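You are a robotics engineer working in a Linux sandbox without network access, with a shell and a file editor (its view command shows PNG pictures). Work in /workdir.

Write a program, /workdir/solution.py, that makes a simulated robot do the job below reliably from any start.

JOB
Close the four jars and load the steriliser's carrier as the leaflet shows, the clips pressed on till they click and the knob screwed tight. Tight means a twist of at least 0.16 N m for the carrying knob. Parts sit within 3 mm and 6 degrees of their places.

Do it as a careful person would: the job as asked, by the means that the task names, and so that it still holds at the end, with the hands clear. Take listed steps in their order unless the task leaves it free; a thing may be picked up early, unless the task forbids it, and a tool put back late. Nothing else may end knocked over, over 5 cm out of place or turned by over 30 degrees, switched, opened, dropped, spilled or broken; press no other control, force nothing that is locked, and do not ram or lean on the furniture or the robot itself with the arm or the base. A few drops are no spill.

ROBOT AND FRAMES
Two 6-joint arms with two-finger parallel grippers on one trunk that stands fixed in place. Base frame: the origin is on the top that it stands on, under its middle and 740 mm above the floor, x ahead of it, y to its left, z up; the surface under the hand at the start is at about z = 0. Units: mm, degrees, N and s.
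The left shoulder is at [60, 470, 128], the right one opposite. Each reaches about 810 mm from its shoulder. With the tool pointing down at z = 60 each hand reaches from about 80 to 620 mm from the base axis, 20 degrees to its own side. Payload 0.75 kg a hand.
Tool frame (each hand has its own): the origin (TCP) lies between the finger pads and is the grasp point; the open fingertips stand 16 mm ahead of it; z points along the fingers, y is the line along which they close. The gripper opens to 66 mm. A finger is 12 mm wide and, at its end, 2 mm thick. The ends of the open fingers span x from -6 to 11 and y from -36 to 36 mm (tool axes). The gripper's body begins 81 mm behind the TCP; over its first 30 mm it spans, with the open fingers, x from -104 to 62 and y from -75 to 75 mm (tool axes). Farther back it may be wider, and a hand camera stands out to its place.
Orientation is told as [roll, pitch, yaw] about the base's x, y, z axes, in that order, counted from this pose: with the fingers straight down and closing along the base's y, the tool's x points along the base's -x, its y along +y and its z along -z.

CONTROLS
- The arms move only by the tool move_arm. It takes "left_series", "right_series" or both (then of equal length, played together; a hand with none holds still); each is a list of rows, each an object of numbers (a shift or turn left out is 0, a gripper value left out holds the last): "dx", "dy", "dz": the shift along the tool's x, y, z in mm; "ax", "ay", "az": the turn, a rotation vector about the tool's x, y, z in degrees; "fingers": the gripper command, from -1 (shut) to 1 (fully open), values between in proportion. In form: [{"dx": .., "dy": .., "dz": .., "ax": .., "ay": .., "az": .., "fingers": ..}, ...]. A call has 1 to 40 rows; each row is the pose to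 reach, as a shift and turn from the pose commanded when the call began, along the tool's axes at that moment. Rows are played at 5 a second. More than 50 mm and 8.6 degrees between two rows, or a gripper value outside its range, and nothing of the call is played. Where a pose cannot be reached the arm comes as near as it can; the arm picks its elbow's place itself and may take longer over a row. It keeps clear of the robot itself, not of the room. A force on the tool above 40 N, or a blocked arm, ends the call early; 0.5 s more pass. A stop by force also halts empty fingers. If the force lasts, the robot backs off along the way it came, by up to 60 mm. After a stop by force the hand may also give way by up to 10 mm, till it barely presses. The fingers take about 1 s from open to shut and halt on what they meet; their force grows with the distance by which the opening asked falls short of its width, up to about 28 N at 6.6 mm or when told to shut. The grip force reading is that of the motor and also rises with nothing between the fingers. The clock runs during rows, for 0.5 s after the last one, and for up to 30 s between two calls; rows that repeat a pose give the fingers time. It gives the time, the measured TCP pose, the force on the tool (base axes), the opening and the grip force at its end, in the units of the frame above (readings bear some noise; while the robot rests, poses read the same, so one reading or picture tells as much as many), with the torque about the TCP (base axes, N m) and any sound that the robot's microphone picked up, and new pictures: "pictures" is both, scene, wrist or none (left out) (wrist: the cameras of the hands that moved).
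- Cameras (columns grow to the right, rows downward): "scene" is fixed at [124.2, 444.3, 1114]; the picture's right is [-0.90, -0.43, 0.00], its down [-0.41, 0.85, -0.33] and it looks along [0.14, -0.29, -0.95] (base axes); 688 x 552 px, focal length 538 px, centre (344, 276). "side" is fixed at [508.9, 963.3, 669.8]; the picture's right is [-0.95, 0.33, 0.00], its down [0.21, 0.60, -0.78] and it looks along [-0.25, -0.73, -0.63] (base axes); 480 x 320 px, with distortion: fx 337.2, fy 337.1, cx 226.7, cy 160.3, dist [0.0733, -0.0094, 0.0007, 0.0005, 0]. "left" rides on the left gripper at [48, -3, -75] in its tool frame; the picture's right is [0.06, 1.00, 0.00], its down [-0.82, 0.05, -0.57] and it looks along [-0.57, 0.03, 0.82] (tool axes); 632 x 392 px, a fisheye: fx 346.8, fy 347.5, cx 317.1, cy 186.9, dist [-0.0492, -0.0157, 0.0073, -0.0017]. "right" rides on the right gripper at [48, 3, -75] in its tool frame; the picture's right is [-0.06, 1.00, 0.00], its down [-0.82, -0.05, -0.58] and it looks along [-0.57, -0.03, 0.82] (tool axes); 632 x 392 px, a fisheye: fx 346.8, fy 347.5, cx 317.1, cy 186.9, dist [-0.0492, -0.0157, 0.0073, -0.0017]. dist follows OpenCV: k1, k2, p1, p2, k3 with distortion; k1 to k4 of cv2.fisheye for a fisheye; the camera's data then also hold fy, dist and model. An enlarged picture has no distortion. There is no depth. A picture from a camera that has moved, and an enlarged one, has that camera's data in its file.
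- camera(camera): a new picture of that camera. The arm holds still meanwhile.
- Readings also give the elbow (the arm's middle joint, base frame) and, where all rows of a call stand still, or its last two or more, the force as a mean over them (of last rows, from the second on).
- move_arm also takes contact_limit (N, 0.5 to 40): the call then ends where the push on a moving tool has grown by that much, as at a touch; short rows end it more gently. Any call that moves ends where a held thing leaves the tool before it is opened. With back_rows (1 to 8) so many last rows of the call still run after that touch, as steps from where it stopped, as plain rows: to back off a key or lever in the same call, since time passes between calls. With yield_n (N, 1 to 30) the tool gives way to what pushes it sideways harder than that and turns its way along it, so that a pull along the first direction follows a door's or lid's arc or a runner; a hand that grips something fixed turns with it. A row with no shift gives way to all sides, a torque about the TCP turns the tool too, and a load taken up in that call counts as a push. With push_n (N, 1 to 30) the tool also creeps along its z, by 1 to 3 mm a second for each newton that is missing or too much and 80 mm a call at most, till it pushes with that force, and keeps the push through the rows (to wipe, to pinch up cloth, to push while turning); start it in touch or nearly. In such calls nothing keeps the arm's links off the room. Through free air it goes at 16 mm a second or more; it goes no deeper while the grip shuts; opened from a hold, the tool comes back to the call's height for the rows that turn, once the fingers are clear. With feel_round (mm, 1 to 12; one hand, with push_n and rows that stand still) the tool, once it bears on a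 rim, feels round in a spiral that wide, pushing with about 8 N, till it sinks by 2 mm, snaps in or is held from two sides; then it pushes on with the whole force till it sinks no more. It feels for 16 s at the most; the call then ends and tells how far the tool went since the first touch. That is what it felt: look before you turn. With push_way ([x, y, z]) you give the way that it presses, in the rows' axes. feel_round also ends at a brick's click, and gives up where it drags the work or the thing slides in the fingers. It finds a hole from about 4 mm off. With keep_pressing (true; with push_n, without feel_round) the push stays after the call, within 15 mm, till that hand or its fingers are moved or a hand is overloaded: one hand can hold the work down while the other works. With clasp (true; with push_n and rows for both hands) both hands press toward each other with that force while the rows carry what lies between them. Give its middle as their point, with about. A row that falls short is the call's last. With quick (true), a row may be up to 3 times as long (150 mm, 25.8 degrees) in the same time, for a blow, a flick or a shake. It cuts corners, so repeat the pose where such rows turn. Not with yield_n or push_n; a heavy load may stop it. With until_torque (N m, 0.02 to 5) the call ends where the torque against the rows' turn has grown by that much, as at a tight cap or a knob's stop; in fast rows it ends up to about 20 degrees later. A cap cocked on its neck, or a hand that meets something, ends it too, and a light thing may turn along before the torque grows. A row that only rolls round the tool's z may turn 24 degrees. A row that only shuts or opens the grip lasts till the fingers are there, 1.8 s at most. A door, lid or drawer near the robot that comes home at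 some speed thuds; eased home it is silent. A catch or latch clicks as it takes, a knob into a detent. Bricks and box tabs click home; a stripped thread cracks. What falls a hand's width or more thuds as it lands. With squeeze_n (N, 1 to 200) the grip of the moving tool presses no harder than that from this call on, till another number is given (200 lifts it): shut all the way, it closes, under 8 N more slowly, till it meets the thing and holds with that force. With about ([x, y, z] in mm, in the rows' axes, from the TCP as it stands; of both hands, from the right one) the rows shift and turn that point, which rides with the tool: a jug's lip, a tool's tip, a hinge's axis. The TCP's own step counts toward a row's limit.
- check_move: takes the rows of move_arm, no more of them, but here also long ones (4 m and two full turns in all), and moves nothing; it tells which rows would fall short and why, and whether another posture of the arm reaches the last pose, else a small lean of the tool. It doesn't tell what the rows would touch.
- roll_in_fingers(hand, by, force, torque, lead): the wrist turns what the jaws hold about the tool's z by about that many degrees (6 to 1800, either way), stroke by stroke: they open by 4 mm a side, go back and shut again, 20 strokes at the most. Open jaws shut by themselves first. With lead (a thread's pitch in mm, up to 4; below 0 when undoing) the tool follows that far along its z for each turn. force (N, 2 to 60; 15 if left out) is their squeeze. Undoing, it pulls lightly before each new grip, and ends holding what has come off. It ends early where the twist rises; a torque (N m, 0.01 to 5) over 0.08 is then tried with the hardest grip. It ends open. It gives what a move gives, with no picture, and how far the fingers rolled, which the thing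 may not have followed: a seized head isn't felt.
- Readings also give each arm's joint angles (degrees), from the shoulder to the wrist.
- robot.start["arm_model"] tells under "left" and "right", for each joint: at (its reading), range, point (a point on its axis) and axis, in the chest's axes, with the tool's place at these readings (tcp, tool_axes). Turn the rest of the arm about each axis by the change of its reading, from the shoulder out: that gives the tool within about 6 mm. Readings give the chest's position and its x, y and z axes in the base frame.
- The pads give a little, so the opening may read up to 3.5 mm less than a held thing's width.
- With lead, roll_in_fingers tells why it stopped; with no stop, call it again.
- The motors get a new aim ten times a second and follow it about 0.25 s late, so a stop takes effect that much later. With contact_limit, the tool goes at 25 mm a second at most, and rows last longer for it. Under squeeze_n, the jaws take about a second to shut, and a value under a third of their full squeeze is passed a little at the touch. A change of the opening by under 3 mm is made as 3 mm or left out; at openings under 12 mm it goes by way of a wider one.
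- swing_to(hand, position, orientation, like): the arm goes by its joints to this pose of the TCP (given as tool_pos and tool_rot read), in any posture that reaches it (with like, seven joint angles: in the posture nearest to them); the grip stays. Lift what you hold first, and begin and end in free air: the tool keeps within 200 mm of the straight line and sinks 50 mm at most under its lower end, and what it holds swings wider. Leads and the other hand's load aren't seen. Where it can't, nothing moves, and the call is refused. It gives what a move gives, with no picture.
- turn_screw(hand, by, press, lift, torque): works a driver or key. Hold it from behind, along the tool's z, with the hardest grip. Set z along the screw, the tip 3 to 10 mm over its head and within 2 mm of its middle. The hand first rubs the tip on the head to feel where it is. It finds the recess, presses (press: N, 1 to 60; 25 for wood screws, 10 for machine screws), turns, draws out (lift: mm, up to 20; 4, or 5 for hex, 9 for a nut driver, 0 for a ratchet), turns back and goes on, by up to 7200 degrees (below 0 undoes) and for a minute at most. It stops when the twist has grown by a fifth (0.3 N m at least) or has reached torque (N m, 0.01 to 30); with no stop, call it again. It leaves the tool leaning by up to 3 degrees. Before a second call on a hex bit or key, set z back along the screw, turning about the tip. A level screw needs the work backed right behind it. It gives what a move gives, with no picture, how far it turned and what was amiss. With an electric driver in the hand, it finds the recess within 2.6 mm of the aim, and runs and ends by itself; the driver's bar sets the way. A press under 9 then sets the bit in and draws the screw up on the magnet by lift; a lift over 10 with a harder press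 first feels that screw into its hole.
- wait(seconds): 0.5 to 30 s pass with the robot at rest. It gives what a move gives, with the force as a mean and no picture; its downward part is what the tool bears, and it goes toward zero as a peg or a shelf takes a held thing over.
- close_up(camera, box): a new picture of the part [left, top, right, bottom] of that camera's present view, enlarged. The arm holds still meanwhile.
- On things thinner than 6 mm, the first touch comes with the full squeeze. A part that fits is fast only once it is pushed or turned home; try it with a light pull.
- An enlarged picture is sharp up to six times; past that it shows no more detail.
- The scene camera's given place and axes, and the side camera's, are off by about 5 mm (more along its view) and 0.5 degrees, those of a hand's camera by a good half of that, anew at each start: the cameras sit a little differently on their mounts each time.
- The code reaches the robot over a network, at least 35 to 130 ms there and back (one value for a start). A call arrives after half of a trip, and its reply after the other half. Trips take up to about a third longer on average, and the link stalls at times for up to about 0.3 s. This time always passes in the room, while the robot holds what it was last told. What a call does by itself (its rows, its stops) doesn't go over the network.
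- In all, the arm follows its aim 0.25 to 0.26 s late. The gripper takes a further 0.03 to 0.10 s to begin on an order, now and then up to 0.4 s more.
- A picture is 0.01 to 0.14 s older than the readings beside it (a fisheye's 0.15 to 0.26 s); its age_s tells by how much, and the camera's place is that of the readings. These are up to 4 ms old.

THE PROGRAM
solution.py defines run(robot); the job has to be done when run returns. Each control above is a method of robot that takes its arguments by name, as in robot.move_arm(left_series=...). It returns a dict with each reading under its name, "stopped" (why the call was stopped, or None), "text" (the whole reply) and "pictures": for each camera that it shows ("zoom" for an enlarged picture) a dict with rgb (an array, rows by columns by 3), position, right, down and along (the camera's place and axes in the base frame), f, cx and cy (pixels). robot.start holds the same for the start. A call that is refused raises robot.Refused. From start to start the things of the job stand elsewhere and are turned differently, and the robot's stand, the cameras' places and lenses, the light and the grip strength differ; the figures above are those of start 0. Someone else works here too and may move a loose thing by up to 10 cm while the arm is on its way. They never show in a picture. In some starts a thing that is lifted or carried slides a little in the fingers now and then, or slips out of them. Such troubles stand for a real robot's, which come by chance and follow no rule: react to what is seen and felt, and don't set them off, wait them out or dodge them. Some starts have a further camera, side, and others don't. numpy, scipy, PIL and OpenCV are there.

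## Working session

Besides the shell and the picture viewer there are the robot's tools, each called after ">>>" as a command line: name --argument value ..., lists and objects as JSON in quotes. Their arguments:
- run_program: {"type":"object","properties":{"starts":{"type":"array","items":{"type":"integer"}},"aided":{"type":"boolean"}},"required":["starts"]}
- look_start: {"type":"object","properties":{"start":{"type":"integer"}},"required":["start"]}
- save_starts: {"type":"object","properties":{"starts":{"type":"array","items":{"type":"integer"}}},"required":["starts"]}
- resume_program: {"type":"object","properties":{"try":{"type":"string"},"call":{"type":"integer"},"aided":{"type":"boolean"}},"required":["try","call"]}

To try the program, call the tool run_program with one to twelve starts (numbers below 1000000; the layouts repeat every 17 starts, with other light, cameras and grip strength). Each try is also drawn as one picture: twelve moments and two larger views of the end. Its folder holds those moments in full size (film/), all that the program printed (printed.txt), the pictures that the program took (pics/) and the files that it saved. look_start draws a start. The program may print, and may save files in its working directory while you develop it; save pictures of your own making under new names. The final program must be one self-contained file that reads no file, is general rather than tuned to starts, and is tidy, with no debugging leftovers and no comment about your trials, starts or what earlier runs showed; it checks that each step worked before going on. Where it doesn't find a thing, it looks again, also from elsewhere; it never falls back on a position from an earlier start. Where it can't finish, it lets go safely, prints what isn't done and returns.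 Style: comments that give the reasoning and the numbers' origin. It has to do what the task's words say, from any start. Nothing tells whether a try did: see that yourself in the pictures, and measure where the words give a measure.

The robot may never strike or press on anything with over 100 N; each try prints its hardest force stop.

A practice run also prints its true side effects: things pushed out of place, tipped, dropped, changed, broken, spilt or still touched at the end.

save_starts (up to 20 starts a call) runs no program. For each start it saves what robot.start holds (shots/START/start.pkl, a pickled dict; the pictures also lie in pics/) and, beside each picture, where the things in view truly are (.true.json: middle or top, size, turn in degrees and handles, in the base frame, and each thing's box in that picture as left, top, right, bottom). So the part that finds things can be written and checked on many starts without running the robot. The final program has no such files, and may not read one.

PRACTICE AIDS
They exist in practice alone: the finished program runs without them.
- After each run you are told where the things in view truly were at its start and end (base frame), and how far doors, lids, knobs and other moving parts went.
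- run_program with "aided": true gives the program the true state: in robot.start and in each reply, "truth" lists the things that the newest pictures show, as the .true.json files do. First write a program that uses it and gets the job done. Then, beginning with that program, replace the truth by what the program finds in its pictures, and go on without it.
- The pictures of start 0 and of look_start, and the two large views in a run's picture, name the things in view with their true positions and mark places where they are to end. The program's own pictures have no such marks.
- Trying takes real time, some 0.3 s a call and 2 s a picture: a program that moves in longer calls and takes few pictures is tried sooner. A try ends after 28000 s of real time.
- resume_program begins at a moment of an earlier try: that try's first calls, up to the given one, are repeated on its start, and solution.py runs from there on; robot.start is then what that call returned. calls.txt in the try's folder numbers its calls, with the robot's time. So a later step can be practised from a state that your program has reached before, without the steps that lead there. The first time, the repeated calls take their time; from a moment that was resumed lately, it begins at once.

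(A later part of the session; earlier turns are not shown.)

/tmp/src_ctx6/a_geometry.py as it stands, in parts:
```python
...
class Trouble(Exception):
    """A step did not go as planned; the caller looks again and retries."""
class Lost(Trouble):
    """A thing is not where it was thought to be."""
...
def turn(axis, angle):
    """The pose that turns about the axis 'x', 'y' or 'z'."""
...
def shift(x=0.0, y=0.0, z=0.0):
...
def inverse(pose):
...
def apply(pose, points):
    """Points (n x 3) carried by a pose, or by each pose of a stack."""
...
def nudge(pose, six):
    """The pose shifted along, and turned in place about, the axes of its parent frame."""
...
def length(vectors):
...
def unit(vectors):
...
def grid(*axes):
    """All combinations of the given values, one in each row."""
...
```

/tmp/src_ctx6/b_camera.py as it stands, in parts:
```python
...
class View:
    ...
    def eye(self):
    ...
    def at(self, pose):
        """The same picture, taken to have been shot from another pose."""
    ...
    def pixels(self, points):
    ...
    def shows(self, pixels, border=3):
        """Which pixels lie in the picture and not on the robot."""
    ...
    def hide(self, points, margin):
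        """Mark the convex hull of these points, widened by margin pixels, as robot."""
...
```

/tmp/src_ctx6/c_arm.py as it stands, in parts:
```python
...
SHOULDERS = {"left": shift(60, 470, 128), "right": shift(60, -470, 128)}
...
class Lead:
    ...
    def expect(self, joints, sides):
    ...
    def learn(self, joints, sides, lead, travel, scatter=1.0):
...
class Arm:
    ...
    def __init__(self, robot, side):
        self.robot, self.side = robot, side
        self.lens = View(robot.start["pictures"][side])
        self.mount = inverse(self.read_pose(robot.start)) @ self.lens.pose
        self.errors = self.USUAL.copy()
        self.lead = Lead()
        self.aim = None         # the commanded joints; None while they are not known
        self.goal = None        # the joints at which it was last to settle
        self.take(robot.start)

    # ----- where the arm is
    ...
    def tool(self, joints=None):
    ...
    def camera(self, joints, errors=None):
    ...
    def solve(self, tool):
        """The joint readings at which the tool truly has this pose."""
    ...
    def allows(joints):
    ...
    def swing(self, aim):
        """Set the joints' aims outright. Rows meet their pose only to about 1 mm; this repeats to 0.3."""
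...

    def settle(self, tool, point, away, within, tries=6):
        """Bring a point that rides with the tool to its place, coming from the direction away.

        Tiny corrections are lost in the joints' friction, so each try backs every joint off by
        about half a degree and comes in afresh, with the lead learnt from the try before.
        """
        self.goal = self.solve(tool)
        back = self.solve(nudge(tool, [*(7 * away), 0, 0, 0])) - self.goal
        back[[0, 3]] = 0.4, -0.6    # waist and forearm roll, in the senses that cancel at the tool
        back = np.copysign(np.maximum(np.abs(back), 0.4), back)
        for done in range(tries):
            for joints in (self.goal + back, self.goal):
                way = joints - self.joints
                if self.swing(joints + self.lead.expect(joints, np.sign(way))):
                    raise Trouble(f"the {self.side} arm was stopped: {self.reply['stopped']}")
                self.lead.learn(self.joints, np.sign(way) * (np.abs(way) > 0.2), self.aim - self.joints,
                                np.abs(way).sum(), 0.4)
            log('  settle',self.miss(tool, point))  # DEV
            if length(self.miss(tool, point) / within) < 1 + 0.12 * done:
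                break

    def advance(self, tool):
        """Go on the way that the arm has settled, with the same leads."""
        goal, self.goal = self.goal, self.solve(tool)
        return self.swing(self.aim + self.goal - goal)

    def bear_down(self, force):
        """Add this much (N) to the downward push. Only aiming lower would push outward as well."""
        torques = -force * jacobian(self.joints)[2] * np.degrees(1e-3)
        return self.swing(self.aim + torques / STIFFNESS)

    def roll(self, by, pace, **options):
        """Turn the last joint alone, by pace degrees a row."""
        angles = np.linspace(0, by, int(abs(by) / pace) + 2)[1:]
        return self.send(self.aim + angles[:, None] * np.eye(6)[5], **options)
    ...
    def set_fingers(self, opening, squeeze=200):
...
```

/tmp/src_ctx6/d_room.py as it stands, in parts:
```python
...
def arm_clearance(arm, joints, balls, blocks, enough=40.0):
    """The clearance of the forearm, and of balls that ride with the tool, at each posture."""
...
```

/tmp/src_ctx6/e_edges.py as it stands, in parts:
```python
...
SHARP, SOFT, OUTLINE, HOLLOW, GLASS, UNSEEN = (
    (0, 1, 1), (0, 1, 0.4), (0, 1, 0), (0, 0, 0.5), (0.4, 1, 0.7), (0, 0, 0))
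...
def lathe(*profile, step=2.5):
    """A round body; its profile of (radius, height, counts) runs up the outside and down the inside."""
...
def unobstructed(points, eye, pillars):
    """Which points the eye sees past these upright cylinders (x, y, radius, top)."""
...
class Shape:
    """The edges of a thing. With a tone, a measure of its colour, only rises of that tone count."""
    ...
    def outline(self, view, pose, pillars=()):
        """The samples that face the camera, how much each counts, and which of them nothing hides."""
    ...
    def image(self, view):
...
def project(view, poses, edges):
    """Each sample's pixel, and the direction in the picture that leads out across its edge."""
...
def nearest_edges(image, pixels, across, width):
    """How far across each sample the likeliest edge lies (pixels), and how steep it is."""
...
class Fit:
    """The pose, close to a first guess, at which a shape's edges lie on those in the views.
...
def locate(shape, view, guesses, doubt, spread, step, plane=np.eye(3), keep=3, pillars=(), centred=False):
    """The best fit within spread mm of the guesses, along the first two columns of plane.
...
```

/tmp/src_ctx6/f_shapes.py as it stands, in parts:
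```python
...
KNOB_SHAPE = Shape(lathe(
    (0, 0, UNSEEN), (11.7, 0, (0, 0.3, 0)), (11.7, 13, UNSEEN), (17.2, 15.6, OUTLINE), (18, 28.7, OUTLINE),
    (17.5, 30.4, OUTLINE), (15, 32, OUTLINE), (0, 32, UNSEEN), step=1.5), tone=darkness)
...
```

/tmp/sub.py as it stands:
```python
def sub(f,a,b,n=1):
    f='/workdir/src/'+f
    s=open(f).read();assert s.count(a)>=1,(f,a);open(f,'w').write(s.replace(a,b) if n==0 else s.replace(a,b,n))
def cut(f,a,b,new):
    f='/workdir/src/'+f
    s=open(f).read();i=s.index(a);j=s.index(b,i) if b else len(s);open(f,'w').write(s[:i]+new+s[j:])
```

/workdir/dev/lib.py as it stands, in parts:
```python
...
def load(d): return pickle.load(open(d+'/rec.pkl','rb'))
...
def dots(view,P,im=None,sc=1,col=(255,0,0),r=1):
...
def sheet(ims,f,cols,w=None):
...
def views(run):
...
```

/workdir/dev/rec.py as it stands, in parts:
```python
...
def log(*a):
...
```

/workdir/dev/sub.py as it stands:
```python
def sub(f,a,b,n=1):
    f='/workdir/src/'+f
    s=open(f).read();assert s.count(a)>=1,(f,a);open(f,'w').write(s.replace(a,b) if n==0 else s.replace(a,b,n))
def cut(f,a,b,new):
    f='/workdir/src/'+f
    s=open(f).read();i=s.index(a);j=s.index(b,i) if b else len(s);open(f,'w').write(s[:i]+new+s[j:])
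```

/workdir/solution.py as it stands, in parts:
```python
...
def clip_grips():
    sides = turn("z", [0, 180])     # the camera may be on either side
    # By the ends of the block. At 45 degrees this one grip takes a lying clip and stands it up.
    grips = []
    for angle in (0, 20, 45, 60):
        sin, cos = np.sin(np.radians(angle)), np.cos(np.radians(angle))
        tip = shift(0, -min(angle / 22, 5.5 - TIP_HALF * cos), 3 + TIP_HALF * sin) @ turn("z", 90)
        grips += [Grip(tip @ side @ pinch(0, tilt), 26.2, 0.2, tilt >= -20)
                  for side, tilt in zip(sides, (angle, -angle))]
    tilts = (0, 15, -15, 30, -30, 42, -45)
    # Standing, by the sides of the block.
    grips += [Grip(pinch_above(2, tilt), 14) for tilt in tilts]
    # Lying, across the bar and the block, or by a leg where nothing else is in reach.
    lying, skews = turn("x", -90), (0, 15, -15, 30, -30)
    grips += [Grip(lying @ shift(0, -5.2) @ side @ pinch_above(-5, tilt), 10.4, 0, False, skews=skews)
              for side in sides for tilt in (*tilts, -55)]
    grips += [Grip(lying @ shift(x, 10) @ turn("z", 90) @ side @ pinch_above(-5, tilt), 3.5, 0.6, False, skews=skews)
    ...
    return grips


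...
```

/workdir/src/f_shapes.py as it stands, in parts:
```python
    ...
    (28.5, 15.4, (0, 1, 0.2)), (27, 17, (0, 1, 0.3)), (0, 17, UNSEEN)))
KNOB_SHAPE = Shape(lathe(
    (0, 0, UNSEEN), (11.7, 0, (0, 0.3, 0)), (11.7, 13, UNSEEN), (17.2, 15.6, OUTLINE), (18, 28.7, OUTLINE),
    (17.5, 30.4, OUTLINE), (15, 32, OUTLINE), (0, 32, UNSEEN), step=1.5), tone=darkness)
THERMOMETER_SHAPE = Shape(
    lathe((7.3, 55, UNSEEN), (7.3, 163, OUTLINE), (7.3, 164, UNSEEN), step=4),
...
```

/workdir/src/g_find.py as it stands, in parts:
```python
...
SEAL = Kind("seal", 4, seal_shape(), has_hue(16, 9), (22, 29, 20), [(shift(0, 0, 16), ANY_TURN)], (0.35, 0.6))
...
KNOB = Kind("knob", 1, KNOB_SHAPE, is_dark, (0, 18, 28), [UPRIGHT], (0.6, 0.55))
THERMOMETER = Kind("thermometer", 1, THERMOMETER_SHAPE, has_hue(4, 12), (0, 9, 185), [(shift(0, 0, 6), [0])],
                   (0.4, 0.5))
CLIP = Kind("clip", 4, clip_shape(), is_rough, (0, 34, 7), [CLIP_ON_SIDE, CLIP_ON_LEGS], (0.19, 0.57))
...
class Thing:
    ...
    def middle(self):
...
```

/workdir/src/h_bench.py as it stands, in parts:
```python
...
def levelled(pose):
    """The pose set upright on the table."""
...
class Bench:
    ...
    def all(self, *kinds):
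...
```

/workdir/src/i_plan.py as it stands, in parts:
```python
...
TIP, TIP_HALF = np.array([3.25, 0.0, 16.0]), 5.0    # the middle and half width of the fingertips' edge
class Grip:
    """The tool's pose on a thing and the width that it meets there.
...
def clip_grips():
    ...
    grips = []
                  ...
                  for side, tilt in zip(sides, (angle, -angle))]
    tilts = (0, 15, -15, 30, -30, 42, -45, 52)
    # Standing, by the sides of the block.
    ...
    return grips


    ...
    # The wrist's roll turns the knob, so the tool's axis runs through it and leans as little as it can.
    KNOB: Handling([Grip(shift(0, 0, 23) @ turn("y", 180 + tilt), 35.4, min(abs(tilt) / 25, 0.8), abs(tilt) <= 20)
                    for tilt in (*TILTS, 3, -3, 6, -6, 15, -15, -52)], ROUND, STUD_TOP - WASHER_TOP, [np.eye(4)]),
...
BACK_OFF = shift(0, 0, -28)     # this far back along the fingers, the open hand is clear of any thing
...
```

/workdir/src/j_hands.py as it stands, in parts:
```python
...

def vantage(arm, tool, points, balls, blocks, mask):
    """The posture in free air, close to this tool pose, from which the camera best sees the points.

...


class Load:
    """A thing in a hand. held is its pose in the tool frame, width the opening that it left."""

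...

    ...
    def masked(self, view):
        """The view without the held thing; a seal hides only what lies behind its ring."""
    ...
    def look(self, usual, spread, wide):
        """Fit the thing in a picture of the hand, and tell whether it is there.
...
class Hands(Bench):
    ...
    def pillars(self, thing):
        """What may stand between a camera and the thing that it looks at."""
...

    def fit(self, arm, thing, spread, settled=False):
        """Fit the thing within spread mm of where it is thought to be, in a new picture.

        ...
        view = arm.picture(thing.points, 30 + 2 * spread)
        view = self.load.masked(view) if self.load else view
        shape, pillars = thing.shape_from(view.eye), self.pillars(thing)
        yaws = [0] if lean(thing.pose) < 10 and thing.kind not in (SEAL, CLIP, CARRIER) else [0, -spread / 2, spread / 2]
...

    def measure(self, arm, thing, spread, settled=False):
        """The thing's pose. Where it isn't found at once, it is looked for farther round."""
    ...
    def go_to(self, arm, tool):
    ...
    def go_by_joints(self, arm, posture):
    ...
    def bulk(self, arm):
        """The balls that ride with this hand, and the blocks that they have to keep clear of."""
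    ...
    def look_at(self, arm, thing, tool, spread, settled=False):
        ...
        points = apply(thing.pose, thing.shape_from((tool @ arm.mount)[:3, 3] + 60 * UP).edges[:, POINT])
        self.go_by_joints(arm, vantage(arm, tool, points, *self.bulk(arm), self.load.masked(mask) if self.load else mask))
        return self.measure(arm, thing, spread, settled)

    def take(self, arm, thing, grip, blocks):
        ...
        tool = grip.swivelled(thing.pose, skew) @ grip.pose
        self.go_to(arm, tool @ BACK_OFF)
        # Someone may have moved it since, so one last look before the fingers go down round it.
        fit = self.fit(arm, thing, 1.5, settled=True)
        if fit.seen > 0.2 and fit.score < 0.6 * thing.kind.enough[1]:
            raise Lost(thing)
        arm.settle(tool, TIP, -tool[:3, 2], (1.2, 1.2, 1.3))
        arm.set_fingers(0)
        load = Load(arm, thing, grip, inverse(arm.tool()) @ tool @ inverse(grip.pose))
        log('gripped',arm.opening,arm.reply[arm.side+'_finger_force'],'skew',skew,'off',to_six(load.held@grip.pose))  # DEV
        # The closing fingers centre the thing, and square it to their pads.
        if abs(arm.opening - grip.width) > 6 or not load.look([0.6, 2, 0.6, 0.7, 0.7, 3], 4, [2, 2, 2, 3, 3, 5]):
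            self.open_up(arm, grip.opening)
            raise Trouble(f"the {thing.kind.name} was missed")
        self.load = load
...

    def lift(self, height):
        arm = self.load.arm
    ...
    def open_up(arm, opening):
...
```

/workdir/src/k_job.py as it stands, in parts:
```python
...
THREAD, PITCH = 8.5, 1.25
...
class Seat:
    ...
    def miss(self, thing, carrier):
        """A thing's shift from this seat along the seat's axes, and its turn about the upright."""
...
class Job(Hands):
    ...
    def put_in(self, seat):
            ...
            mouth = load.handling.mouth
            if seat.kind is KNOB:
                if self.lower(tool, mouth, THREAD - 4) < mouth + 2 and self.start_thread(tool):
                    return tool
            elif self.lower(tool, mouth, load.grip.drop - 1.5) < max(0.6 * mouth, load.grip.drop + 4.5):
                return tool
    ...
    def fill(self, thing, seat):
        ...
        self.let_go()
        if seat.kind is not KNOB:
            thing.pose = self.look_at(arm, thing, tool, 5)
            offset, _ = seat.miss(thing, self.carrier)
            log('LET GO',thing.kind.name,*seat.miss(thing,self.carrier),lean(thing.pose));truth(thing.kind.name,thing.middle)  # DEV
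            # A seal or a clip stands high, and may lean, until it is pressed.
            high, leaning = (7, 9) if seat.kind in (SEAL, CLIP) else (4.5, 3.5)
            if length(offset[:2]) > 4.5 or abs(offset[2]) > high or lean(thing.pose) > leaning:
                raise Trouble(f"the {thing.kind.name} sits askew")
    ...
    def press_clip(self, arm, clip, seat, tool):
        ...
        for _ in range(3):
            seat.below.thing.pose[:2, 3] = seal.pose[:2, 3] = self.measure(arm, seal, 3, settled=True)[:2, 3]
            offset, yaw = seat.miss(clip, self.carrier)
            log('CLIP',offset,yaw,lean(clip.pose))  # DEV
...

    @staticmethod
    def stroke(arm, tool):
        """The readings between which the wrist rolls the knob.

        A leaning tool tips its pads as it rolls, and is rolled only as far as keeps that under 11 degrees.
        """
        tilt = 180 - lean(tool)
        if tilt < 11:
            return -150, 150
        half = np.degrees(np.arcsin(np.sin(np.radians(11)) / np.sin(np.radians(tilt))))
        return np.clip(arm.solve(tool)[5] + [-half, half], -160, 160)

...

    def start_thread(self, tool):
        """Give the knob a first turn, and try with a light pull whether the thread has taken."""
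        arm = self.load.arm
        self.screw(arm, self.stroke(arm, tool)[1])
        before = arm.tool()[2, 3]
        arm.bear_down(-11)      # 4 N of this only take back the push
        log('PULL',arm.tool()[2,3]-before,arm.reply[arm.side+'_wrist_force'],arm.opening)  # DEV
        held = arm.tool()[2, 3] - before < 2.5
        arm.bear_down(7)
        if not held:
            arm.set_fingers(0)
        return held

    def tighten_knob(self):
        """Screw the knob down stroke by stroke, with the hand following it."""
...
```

View /tmp/m.png

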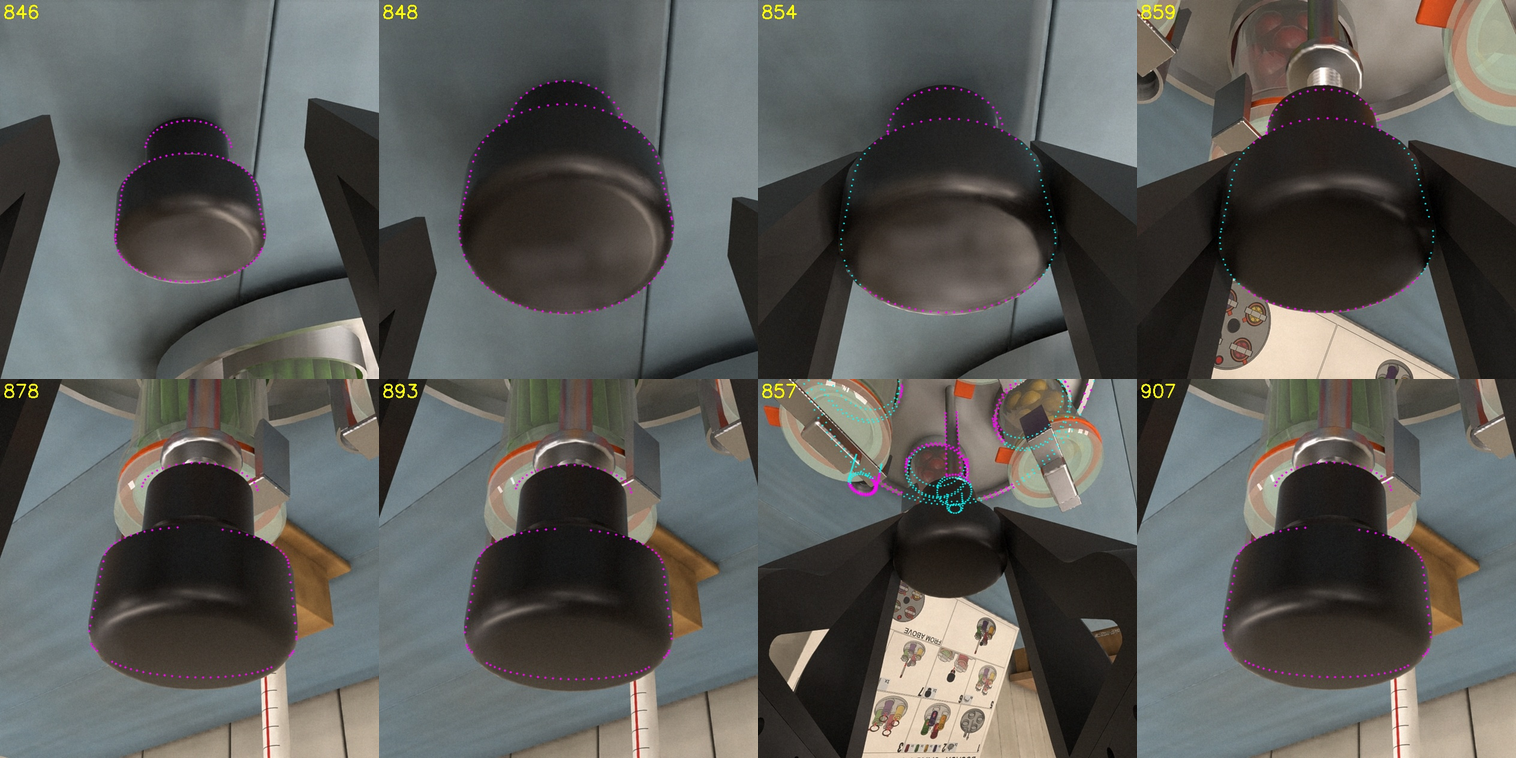

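```bash
cd /workdir; cat > dev/k1.py <<'E'
exec(open('dev/lib.py').read())
V=[v for v in views('030_start24') if v[0] in (846,848,878,907)]
for r in ('027_start19','028_start19','029_start19'):
    try: print(r,[c for c,*_ in views(r)])
    except Exception as e: print(r,e)
def mk(p):
    rn,h1,r1,h2,r2,h3,r3=p
    return Shape(lathe((0,0,UNSEEN),(rn,0,OUTLINE),(rn,11,(0,1e-6,0)),(rn,h1,UNSEEN),(r1,h1,(0,.4,0)),(r2,h2,OUTLINE),((r2+r3)/2+.6,(h2+h3)/2+.6,OUTLINE),(r3,h3,OUTLINE),(0,h3,UNSEEN),step=1.0),tone=darkness)
poses=[]
for c,v,pose,pil in V:
    poses.append(levelled(pose) if c<870 else shift(408.3,8.3,143))
p=np.array([10.8,15.6,17.2,28.7,18,32,15])
def ev(p,draw=False):
    sh=mk(p);sc=[];ims=[]
    for i,(c,v,pose,pil) in enumerate(V):
        f=locate(sh,v,[poses[i]],[3,3,1,.3,.3,1],3,.7,keep=1) if draw else Fit(sh,[v],poses[i],[3,3,1,.3,.3,1],widths=(6,4,3,2,2))
        sc.append(f.score)
        if draw: poses[i]=f.pose;e,_,fr=sh.outline(v,f.pose);ims.append(dots(v,apply(f.pose,e[:,:3]),col=(255,0,255)))
    if draw: sheet(ims,'/tmp/m.png',2);print(np.round(sc,2),[q[:3,3] for q in poses])
    return np.mean(sc)
best=ev(p,True)
for step in (.6,.6,.3,.3):
    for k in range(7):
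        for d in (step,-step):
            q=p.copy();q[k]+=d;s=ev(q)
            if s>best: best,p=s,q;break
    print(p,best)
ev(p,True)
E
python3 dev/k1.py
```

```text
027_start19 [628, 633, 636, 637, 643, 650, 652, 653, 655, 656, 658, 659, 661, 662, 664, 665]
028_start19 [628, 633, 636, 637, 641, 648, 656, 664, 672, 680, 688, 696, 704, 712, 720, 728, 736, 744, 752]
029_start19 [782, 783, 806]
[0.65 0.56 0.63 0.63] [array([ 494.98, -160.54,    1.6 ]), array([ 495.86, -159.89,    1.24]), array([407.2 ,   8.51, 144.2 ]), array([407.1 ,   8.65, 144.13])]
[10.8 16.2 17.2 28.1 17.4 32.  14.4] 0.7180801912477506
[10.8 16.8 17.2 28.1 17.4 32.  14.4] 0.7236738696706099
[10.8 17.1 17.2 28.4 17.4 32.  14.7] 0.7322913732447408
[10.5 17.4 17.2 28.1 17.4 32.  14.7] 0.7667586269445538
[0.71 0.56 0.84 0.83] [array([ 494.97, -162.6 ,    3.41]), array([ 495.65, -161.72,    3.48]), array([405.71,  10.08, 145.76]), array([405.57,  10.24, 145.73])]
```

View /tmp/m.png

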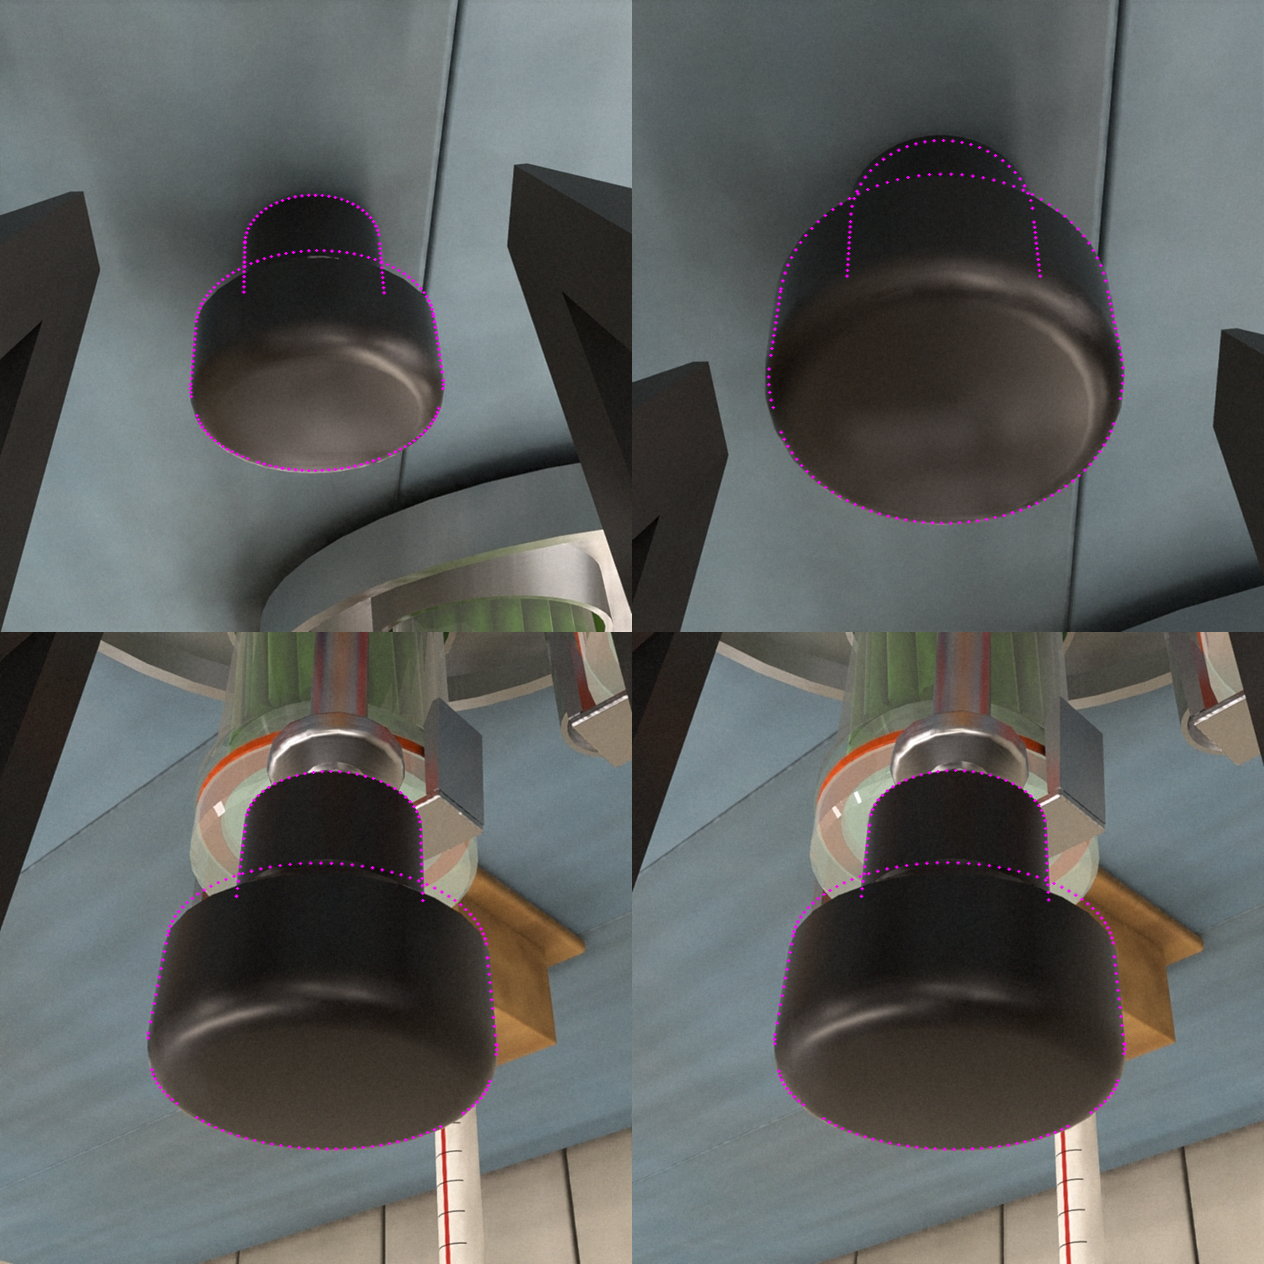

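```bash
cd /workdir; cat > dev/k1.py <<'E'
exec(open('dev/lib.py').read())
V=[(v,levelled(p) if c<870 else shift(408.3,8.3,143.4)) for c,v,p,_ in views('030_start24') if c in (846,848,878)]
V+=[(v,levelled(p)) for c,v,p,_ in views('028_start19') if c==628]
V+=[(v,shift(*p[:2,3],135)) for c,v,p,_ in views('029_start19') if c in(806,)]
def mk(p,full=False):
    rn,h1,r1,h2,r2,h3,r3=p
    return Shape(lathe((0,0,UNSEEN),(rn,0,OUTLINE),(rn,8,(0,1e-6,0)),(rn,h1,UNSEEN),(r1,h1,(0,.5,0)),(r2,h2,OUTLINE),((r2+r3)/2+.6,(h2+h3)/2+.6,OUTLINE),(r3,h3,OUTLINE),(0,h3,UNSEEN),step=1.0),tone=darkness)
p=np.array([10.9,18,17.5,28.5,18,32,15]);N=len(V)
x=np.concatenate([p,np.concatenate([q[:3,3] for _,q in V])]);x0=x.copy()
for width in (8,6,4,3,2,2):
    sh=mk(x[:7]);obs=[]
    for i,(v,_) in enumerate(V):
        P=shift(*x[7+3*i:10+3*i]);e,c,fr=sh.outline(v,P);px,ac=project(v,P,e);m,st=nearest_edges(sh.image(v),px,ac,width)
        ok=fr&(st>4);obs.append((px[ok]+m[ok,None]*ac[ok],ac[ok],c[ok]))
    def res(x):
        sh=mk(x[:7]);R=[]
        for i,(v,_) in enumerate(V):
            P=shift(*x[7+3*i:10+3*i]);e,c,fr=sh.outline(v,P);px,ac=project(v,P,e);o,a,w=obs[i]
            j=np.argmin(length(o[:,None]-px),1);R.append(w*np.sum((o-px[j])*ac[j],1))
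        return np.concatenate(R+[(x-x0)[9::3]*15])
    x=optimize.least_squares(res,x,loss='soft_l1',diff_step=None,x_scale=1,max_nfev=8).x
    print(x[:7],x[9::3])
sh=mk(x[:7]);ims=[]
for i,(v,_) in enumerate(V):
    P=shift(*x[7+3*i:10+3*i]);f=Fit(sh,[v],P,[1,1,.3,.3,.3,1],widths=(3,2,2));print(f.score,Fit(KNOB_SHAPE,[v],P,[1,1,.3,.3,.3,1],widths=(3,2,2)).score)
    e,_,fr=sh.outline(v,P);ims.append(dots(v,apply(P,e[:,:3]),col=(255,0,255)))
sheet(ims,'/tmp/m.png',3,500)
E
python3 dev/k1.py
```

```text
[11.09 19.01 17.95 29.04 18.07 32.82 15.49] [ -0.23   0.33 143.21   0.01 134.91]
[10.99 19.29 17.96 29.04 18.03 33.01 15.52] [ -0.11   0.38 143.03   0.04 134.97]
[10.99 19.33 17.97 29.   18.03 32.98 15.58] [ -0.13   0.37 143.04   0.04 134.99]
[11.   19.34 17.97 28.96 18.03 32.95 15.63] [ -0.12   0.39 143.06   0.04 134.99]
[11.   19.33 17.97 28.89 18.03 32.94 15.67] [ -0.14   0.39 143.03   0.04 135.  ]
[11.   19.34 17.98 28.89 18.03 32.95 15.66] [ -0.13   0.4  143.02   0.03 135.  ]
0.832575381379895 0.48330064668578837
0.7952034257362256 0.4491007935045371
0.9335861225409235 0.2705070709711999
0.7583266824966356 0.7461830445168052
0.7121326947951894 0.8554534077501706
```

View /tmp/m.png

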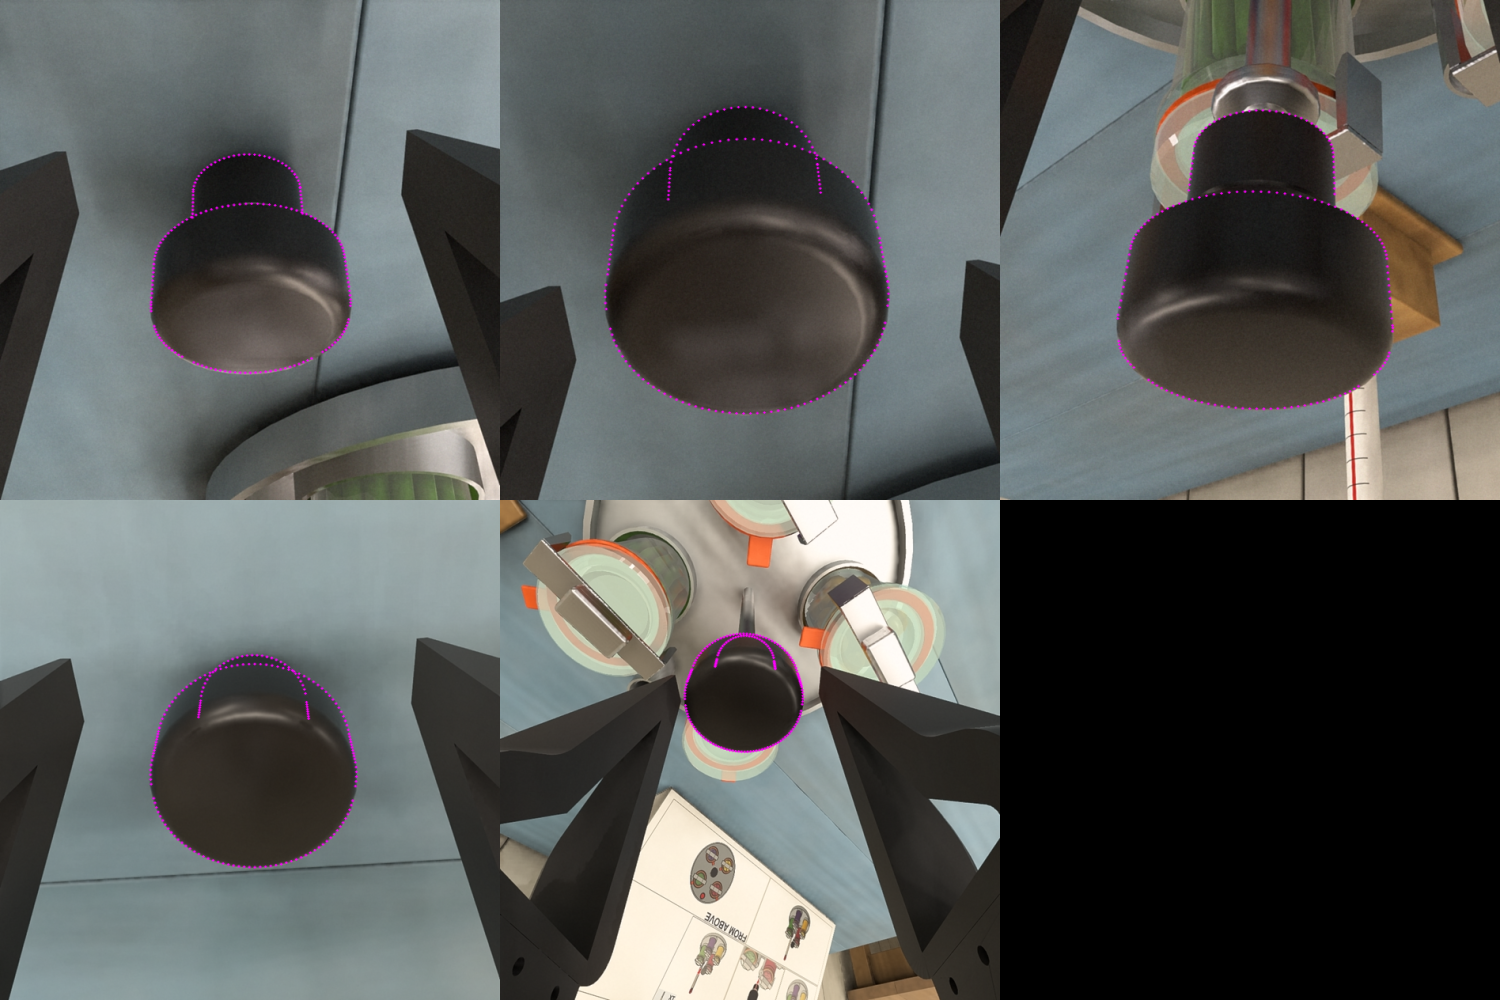

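```bash
cd /workdir; cat > /tmp/e2.py <<'E'
exec(open('/tmp/sub.py').read())
cut('f_shapes.py','KNOB_SHAPE =','THERMOMETER_SHAPE =','''KNOB_SHAPE = Shape(lathe(
    (0, 0, UNSEEN), (11, 0, (0, 0.6, 0)), (11, 19.3, UNSEEN), (18, 19.3, (0, 0.5, 0)), (18, 29, OUTLINE),
    (17.4, 31.5, OUTLINE), (15.6, 33, OUTLINE), (0, 33, UNSEEN), step=1.5), tone=darkness)
''')
sub('i_plan.py','tilts = (0, 15, -15, 30, -30, 42, -45, 52)','tilts = (0, 15, -15, 30, -30, 42, -45)')
sub('i_plan.py','Grip(shift(0, 0, 23) @ turn("y", 180 + tilt), 35.4,','Grip(shift(0, 0, 26) @ turn("y", 180 + tilt), 36,')
# arm
cut('c_arm.py','    def settle(self','    def bear_down','''    def settle(self, tool, point, away, within, tries=6):
        """Bring a point that rides with the tool to its place, coming from the direction away.

        Tiny corrections are lost in the joints' friction, so each try backs every joint off by
        about half a degree and comes in afresh, with the lead learnt from the try before.
        """
        self.goal = self.solve(tool)
        back = self.solve(nudge(tool, [*(7 * away), 0, 0, 0])) - self.goal
        back[[0, 3]] = 0.4, -0.6    # waist and forearm roll, in the senses that cancel at the tool
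        back = np.copysign(np.maximum(np.abs(back), 0.4), back)
        for done in range(tries):
            for joints in (self.goal + back, self.goal):
                way = joints - self.joints
                self.sides = np.sign(way)
                self.swing(joints + self.lead.expect(joints, self.sides))
                self.check_free(self.tool(joints), point, 9)
                self.lead.learn(self.joints, self.sides * (np.abs(way) > 0.2), self.aim - self.joints,
                                np.abs(way).sum(), 0.4)
            log('  settle',self.miss(tool, point))  # DEV
            if length(self.miss(tool, point) / within) < 1 + 0.12 * done:
                break

    def check_free(self, tool, point, lag):
        if self.reply["stopped"] or length(self.miss(tool, point)) > lag:
            raise Trouble(f"the {self.side} hand has met something")

    def advance(self, tool, catch_up=False):
        """Go on from where the arm has settled. In free air it may also catch up what it lags."""
        start, self.goal = self.joints if catch_up else self.goal, self.solve(tool)
        before = self.lead.expect(start, self.sides)
        self.sides = np.where(np.abs(self.goal - start) > 0.15, np.sign(self.goal - start), self.sides)
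        return self.swing(self.aim + self.goal - start + self.lead.expect(self.goal, self.sides) - before)

''')
sub('c_arm.py','''        self.goal = None        # the joints at which it was last to settle
''','''        self.goal = None        # the joints at which it was last to settle
        self.sides = None       # and the sense in which each of them came there
''')
# hands
cut('j_hands.py','def vantage(','class Load:','''def vantage(arm, tool, points, balls, blocks, pillars, mask, rolls):
    """The posture in free air, close to this tool pose, from which the camera best sees the points.

    mask is the camera's view with the fingers, and what they hold, marked as hidden.
    """
    aside, back, up, inward, roll = grid([0, 12, 25, 40, 60, 80], [0, 30, 55], [0, 15, 35, 60, 90, 120], [0, 35], rolls).T
    home = unit((SHOULDERS[arm.side] - tool)[:2, 3])
    tools = shift(*np.outer(home, inward), up) @ tool @ turn("z", roll) @ shift(aside, 0, -back)
    postures = arm.solve(tools)
    gaps = arm_clearance(arm, postures, balls, blocks, 14)
    able = arm.allows(postures) & (gaps > 4)
    if not able.any():
        raise Trouble(f"the {arm.side} hand has no room to look")
    cameras, points = arm.camera(postures[able]), points[::len(points) // 60 + 1]
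    seen = (mask.shows(mask.at(np.eye(4)).pixels(apply(inverse(cameras), points)), 12)
            & [unobstructed(points, camera[:3, 3], pillars) for camera in cameras]).mean(1)
    # A grazing view tells little about the distance.
    grazing = np.maximum(0.55 - unit(cameras[:, :3, 3] - points.mean(0))[:, 2], 0)
    costs = length(tools[:, :3, 3] - tool[:3, 3]) / 450 + np.abs(roll) / 900 + (14 - gaps) / 25
    return postures[able][np.argmax(seen - grazing - costs[able])]


''')
sub('j_hands.py','''        view = self.load.masked(view) if self.load else view
        shape,''','''        view = self.masked(view, thing)
        shape,''')
sub('j_hands.py','''    def fit(self, arm, thing, spread, settled=False):''','''    def masked(self, view, thing):
        """The view without the load, and without the clips that lie higher than the thing."""
        for clip in self.all(CLIP):
            if clip.middle[2] > thing.middle[2] + 5 and not (self.load and self.load.thing is clip):
                view.hide(clip.points, 4)
        return self.load.masked(view) if self.load else view

    def fit(self, arm, thing, spread, settled=False):''')
cut('j_hands.py','''        self.go_by_joints(arm, vantage(''','''        return self.measure(arm, thing, spread, settled)''','''        # An empty hand may also roll its camera round to a better side.
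        mask, rolls = (self.load.masked(mask), [0]) if self.load else (mask, [0, 90, -90, 180])
        self.go_by_joints(arm, vantage(arm, tool, points, *self.bulk(arm), self.pillars(thing), mask, rolls))
''')
cut('j_hands.py','''        self.go_to(arm, tool @ BACK_OFF)
        # Someone''','''        load = Load(''','''        self.go_to(arm, tool @ BACK_OFF)
        arm.settle(tool @ shift(0, 0, -22), TIP, -tool[:3, 2], 1.5)
        # Someone may have moved it since, so one last look before the fingers go down round it.
        fit = self.fit(arm, thing, 1.5, settled=True)
        if fit.seen > 0.3 and fit.score < 0.6 * thing.kind.enough[1]:
            raise Lost(thing)
        try:
            self.close_in(arm, tool)
        except Trouble:
            self.open_up(arm, grip.opening)
            raise
        arm.set_fingers(0)
''')
sub('j_hands.py','''        if abs(arm.opening - grip.width) > 6 or not load.look(''','''        if not max(1, grip.width - 6) < arm.opening < grip.width + 6 or not load.look(''')
sub('j_hands.py','''    def lift(self, height):''','''    @staticmethod
    def close_in(arm, tool):
        """Bring the open fingers round a thing in one go if they can, since rocking may push it away."""
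        for short in (8, 0):
            arm.advance(tool @ shift(0, 0, -short), catch_up=True)
            log('  in',short,arm.miss(tool @ shift(0, 0, -short), TIP))  # DEV
            arm.check_free(tool @ shift(0, 0, -short), TIP, 6)
        if length(arm.miss(tool, TIP)) > 1.6:
            arm.settle(tool, TIP, -tool[:3, 2], 1.3)

    def lift(self, height):''')
# job
sub('k_job.py','''        if seat.kind is not KNOB:
            thing.pose = self.look_at''','''        if seat.kind is KNOB:
            thing.pose = shift(0, 0, THREAD) @ seat.pose(self.carrier)
        else:
            thing.pose = self.look_at''')
sub('k_job.py','''            # A seal or a clip stands high, and may lean, until it is pressed.
            high, leaning = (7, 9) if seat.kind in (SEAL, CLIP) else (4.5, 3.5)
''','''            # A seal or a clip stands high, and may lean, until it is pressed; the tube has some play.
            high, leaning = (7, 9) if seat.kind in (SEAL, CLIP, THERMOMETER) else (4.5, 3.5)
''')
sub('k_job.py','''            seat.below.thing.pose[:2, 3] = seal.pose[:2, 3] = self.measure(arm, seal, 3, settled=True)[:2, 3]
''','''            # The jar has 2 mm of play in its ring, and the clip may have pushed it.
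            fit = self.fit(arm, seal, 3, settled=True)
            if fit.score > 0.5 and fit.seen > 0.25:
                seat.below.thing.pose[:2, 3] = seal.pose[:2, 3] = fit.pose[:2, 3]
''')
cut('k_job.py','    def start_thread','    def tighten_knob','''    def start_thread(self, tool):
        """Give the knob a first turn, and try with a light pull whether the thread has taken."""
        arm = self.load.arm
        arm.roll(min(120, self.stroke(arm, tool)[1] - arm.aim[5]), 12, until_torque=0.25)
        arm.set_fingers(0)
        before = arm.tool()[2, 3]
        arm.bear_down(-9)       # 4 N of this only take back the push
        log('PULL',arm.tool()[2,3]-before,arm.reply[arm.side+'_wrist_force'],arm.opening)  # DEV
        return arm.tool()[2, 3] - before < 2

''')
E
python3 /tmp/e2.py; sed -n '/def tighten_knob/,/# ----- the whole/p' src/k_job.py | head -5; grep -n "bear_down" src/*.py
```

```text
    def tighten_knob(self):
        """Screw the knob down stroke by stroke, with the hand following it."""
        seat, handling = self.steps[4][0], HANDLING[KNOB]
        knob, place, blocks = seat.thing, seat.pose(self.carrier), self.blocks(seat.thing)
        costs = grip_costs(self.arms, handling, place[None], blocks)[0] + [2 * grip.cost for grip in handling.grips]
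src/c_arm.py:303:    def bear_down(self, force):
src/k_job.py:163:            arm.bear_down(force)
src/k_job.py:264:        arm.bear_down(-9)       # 4 N of this only take back the push
```

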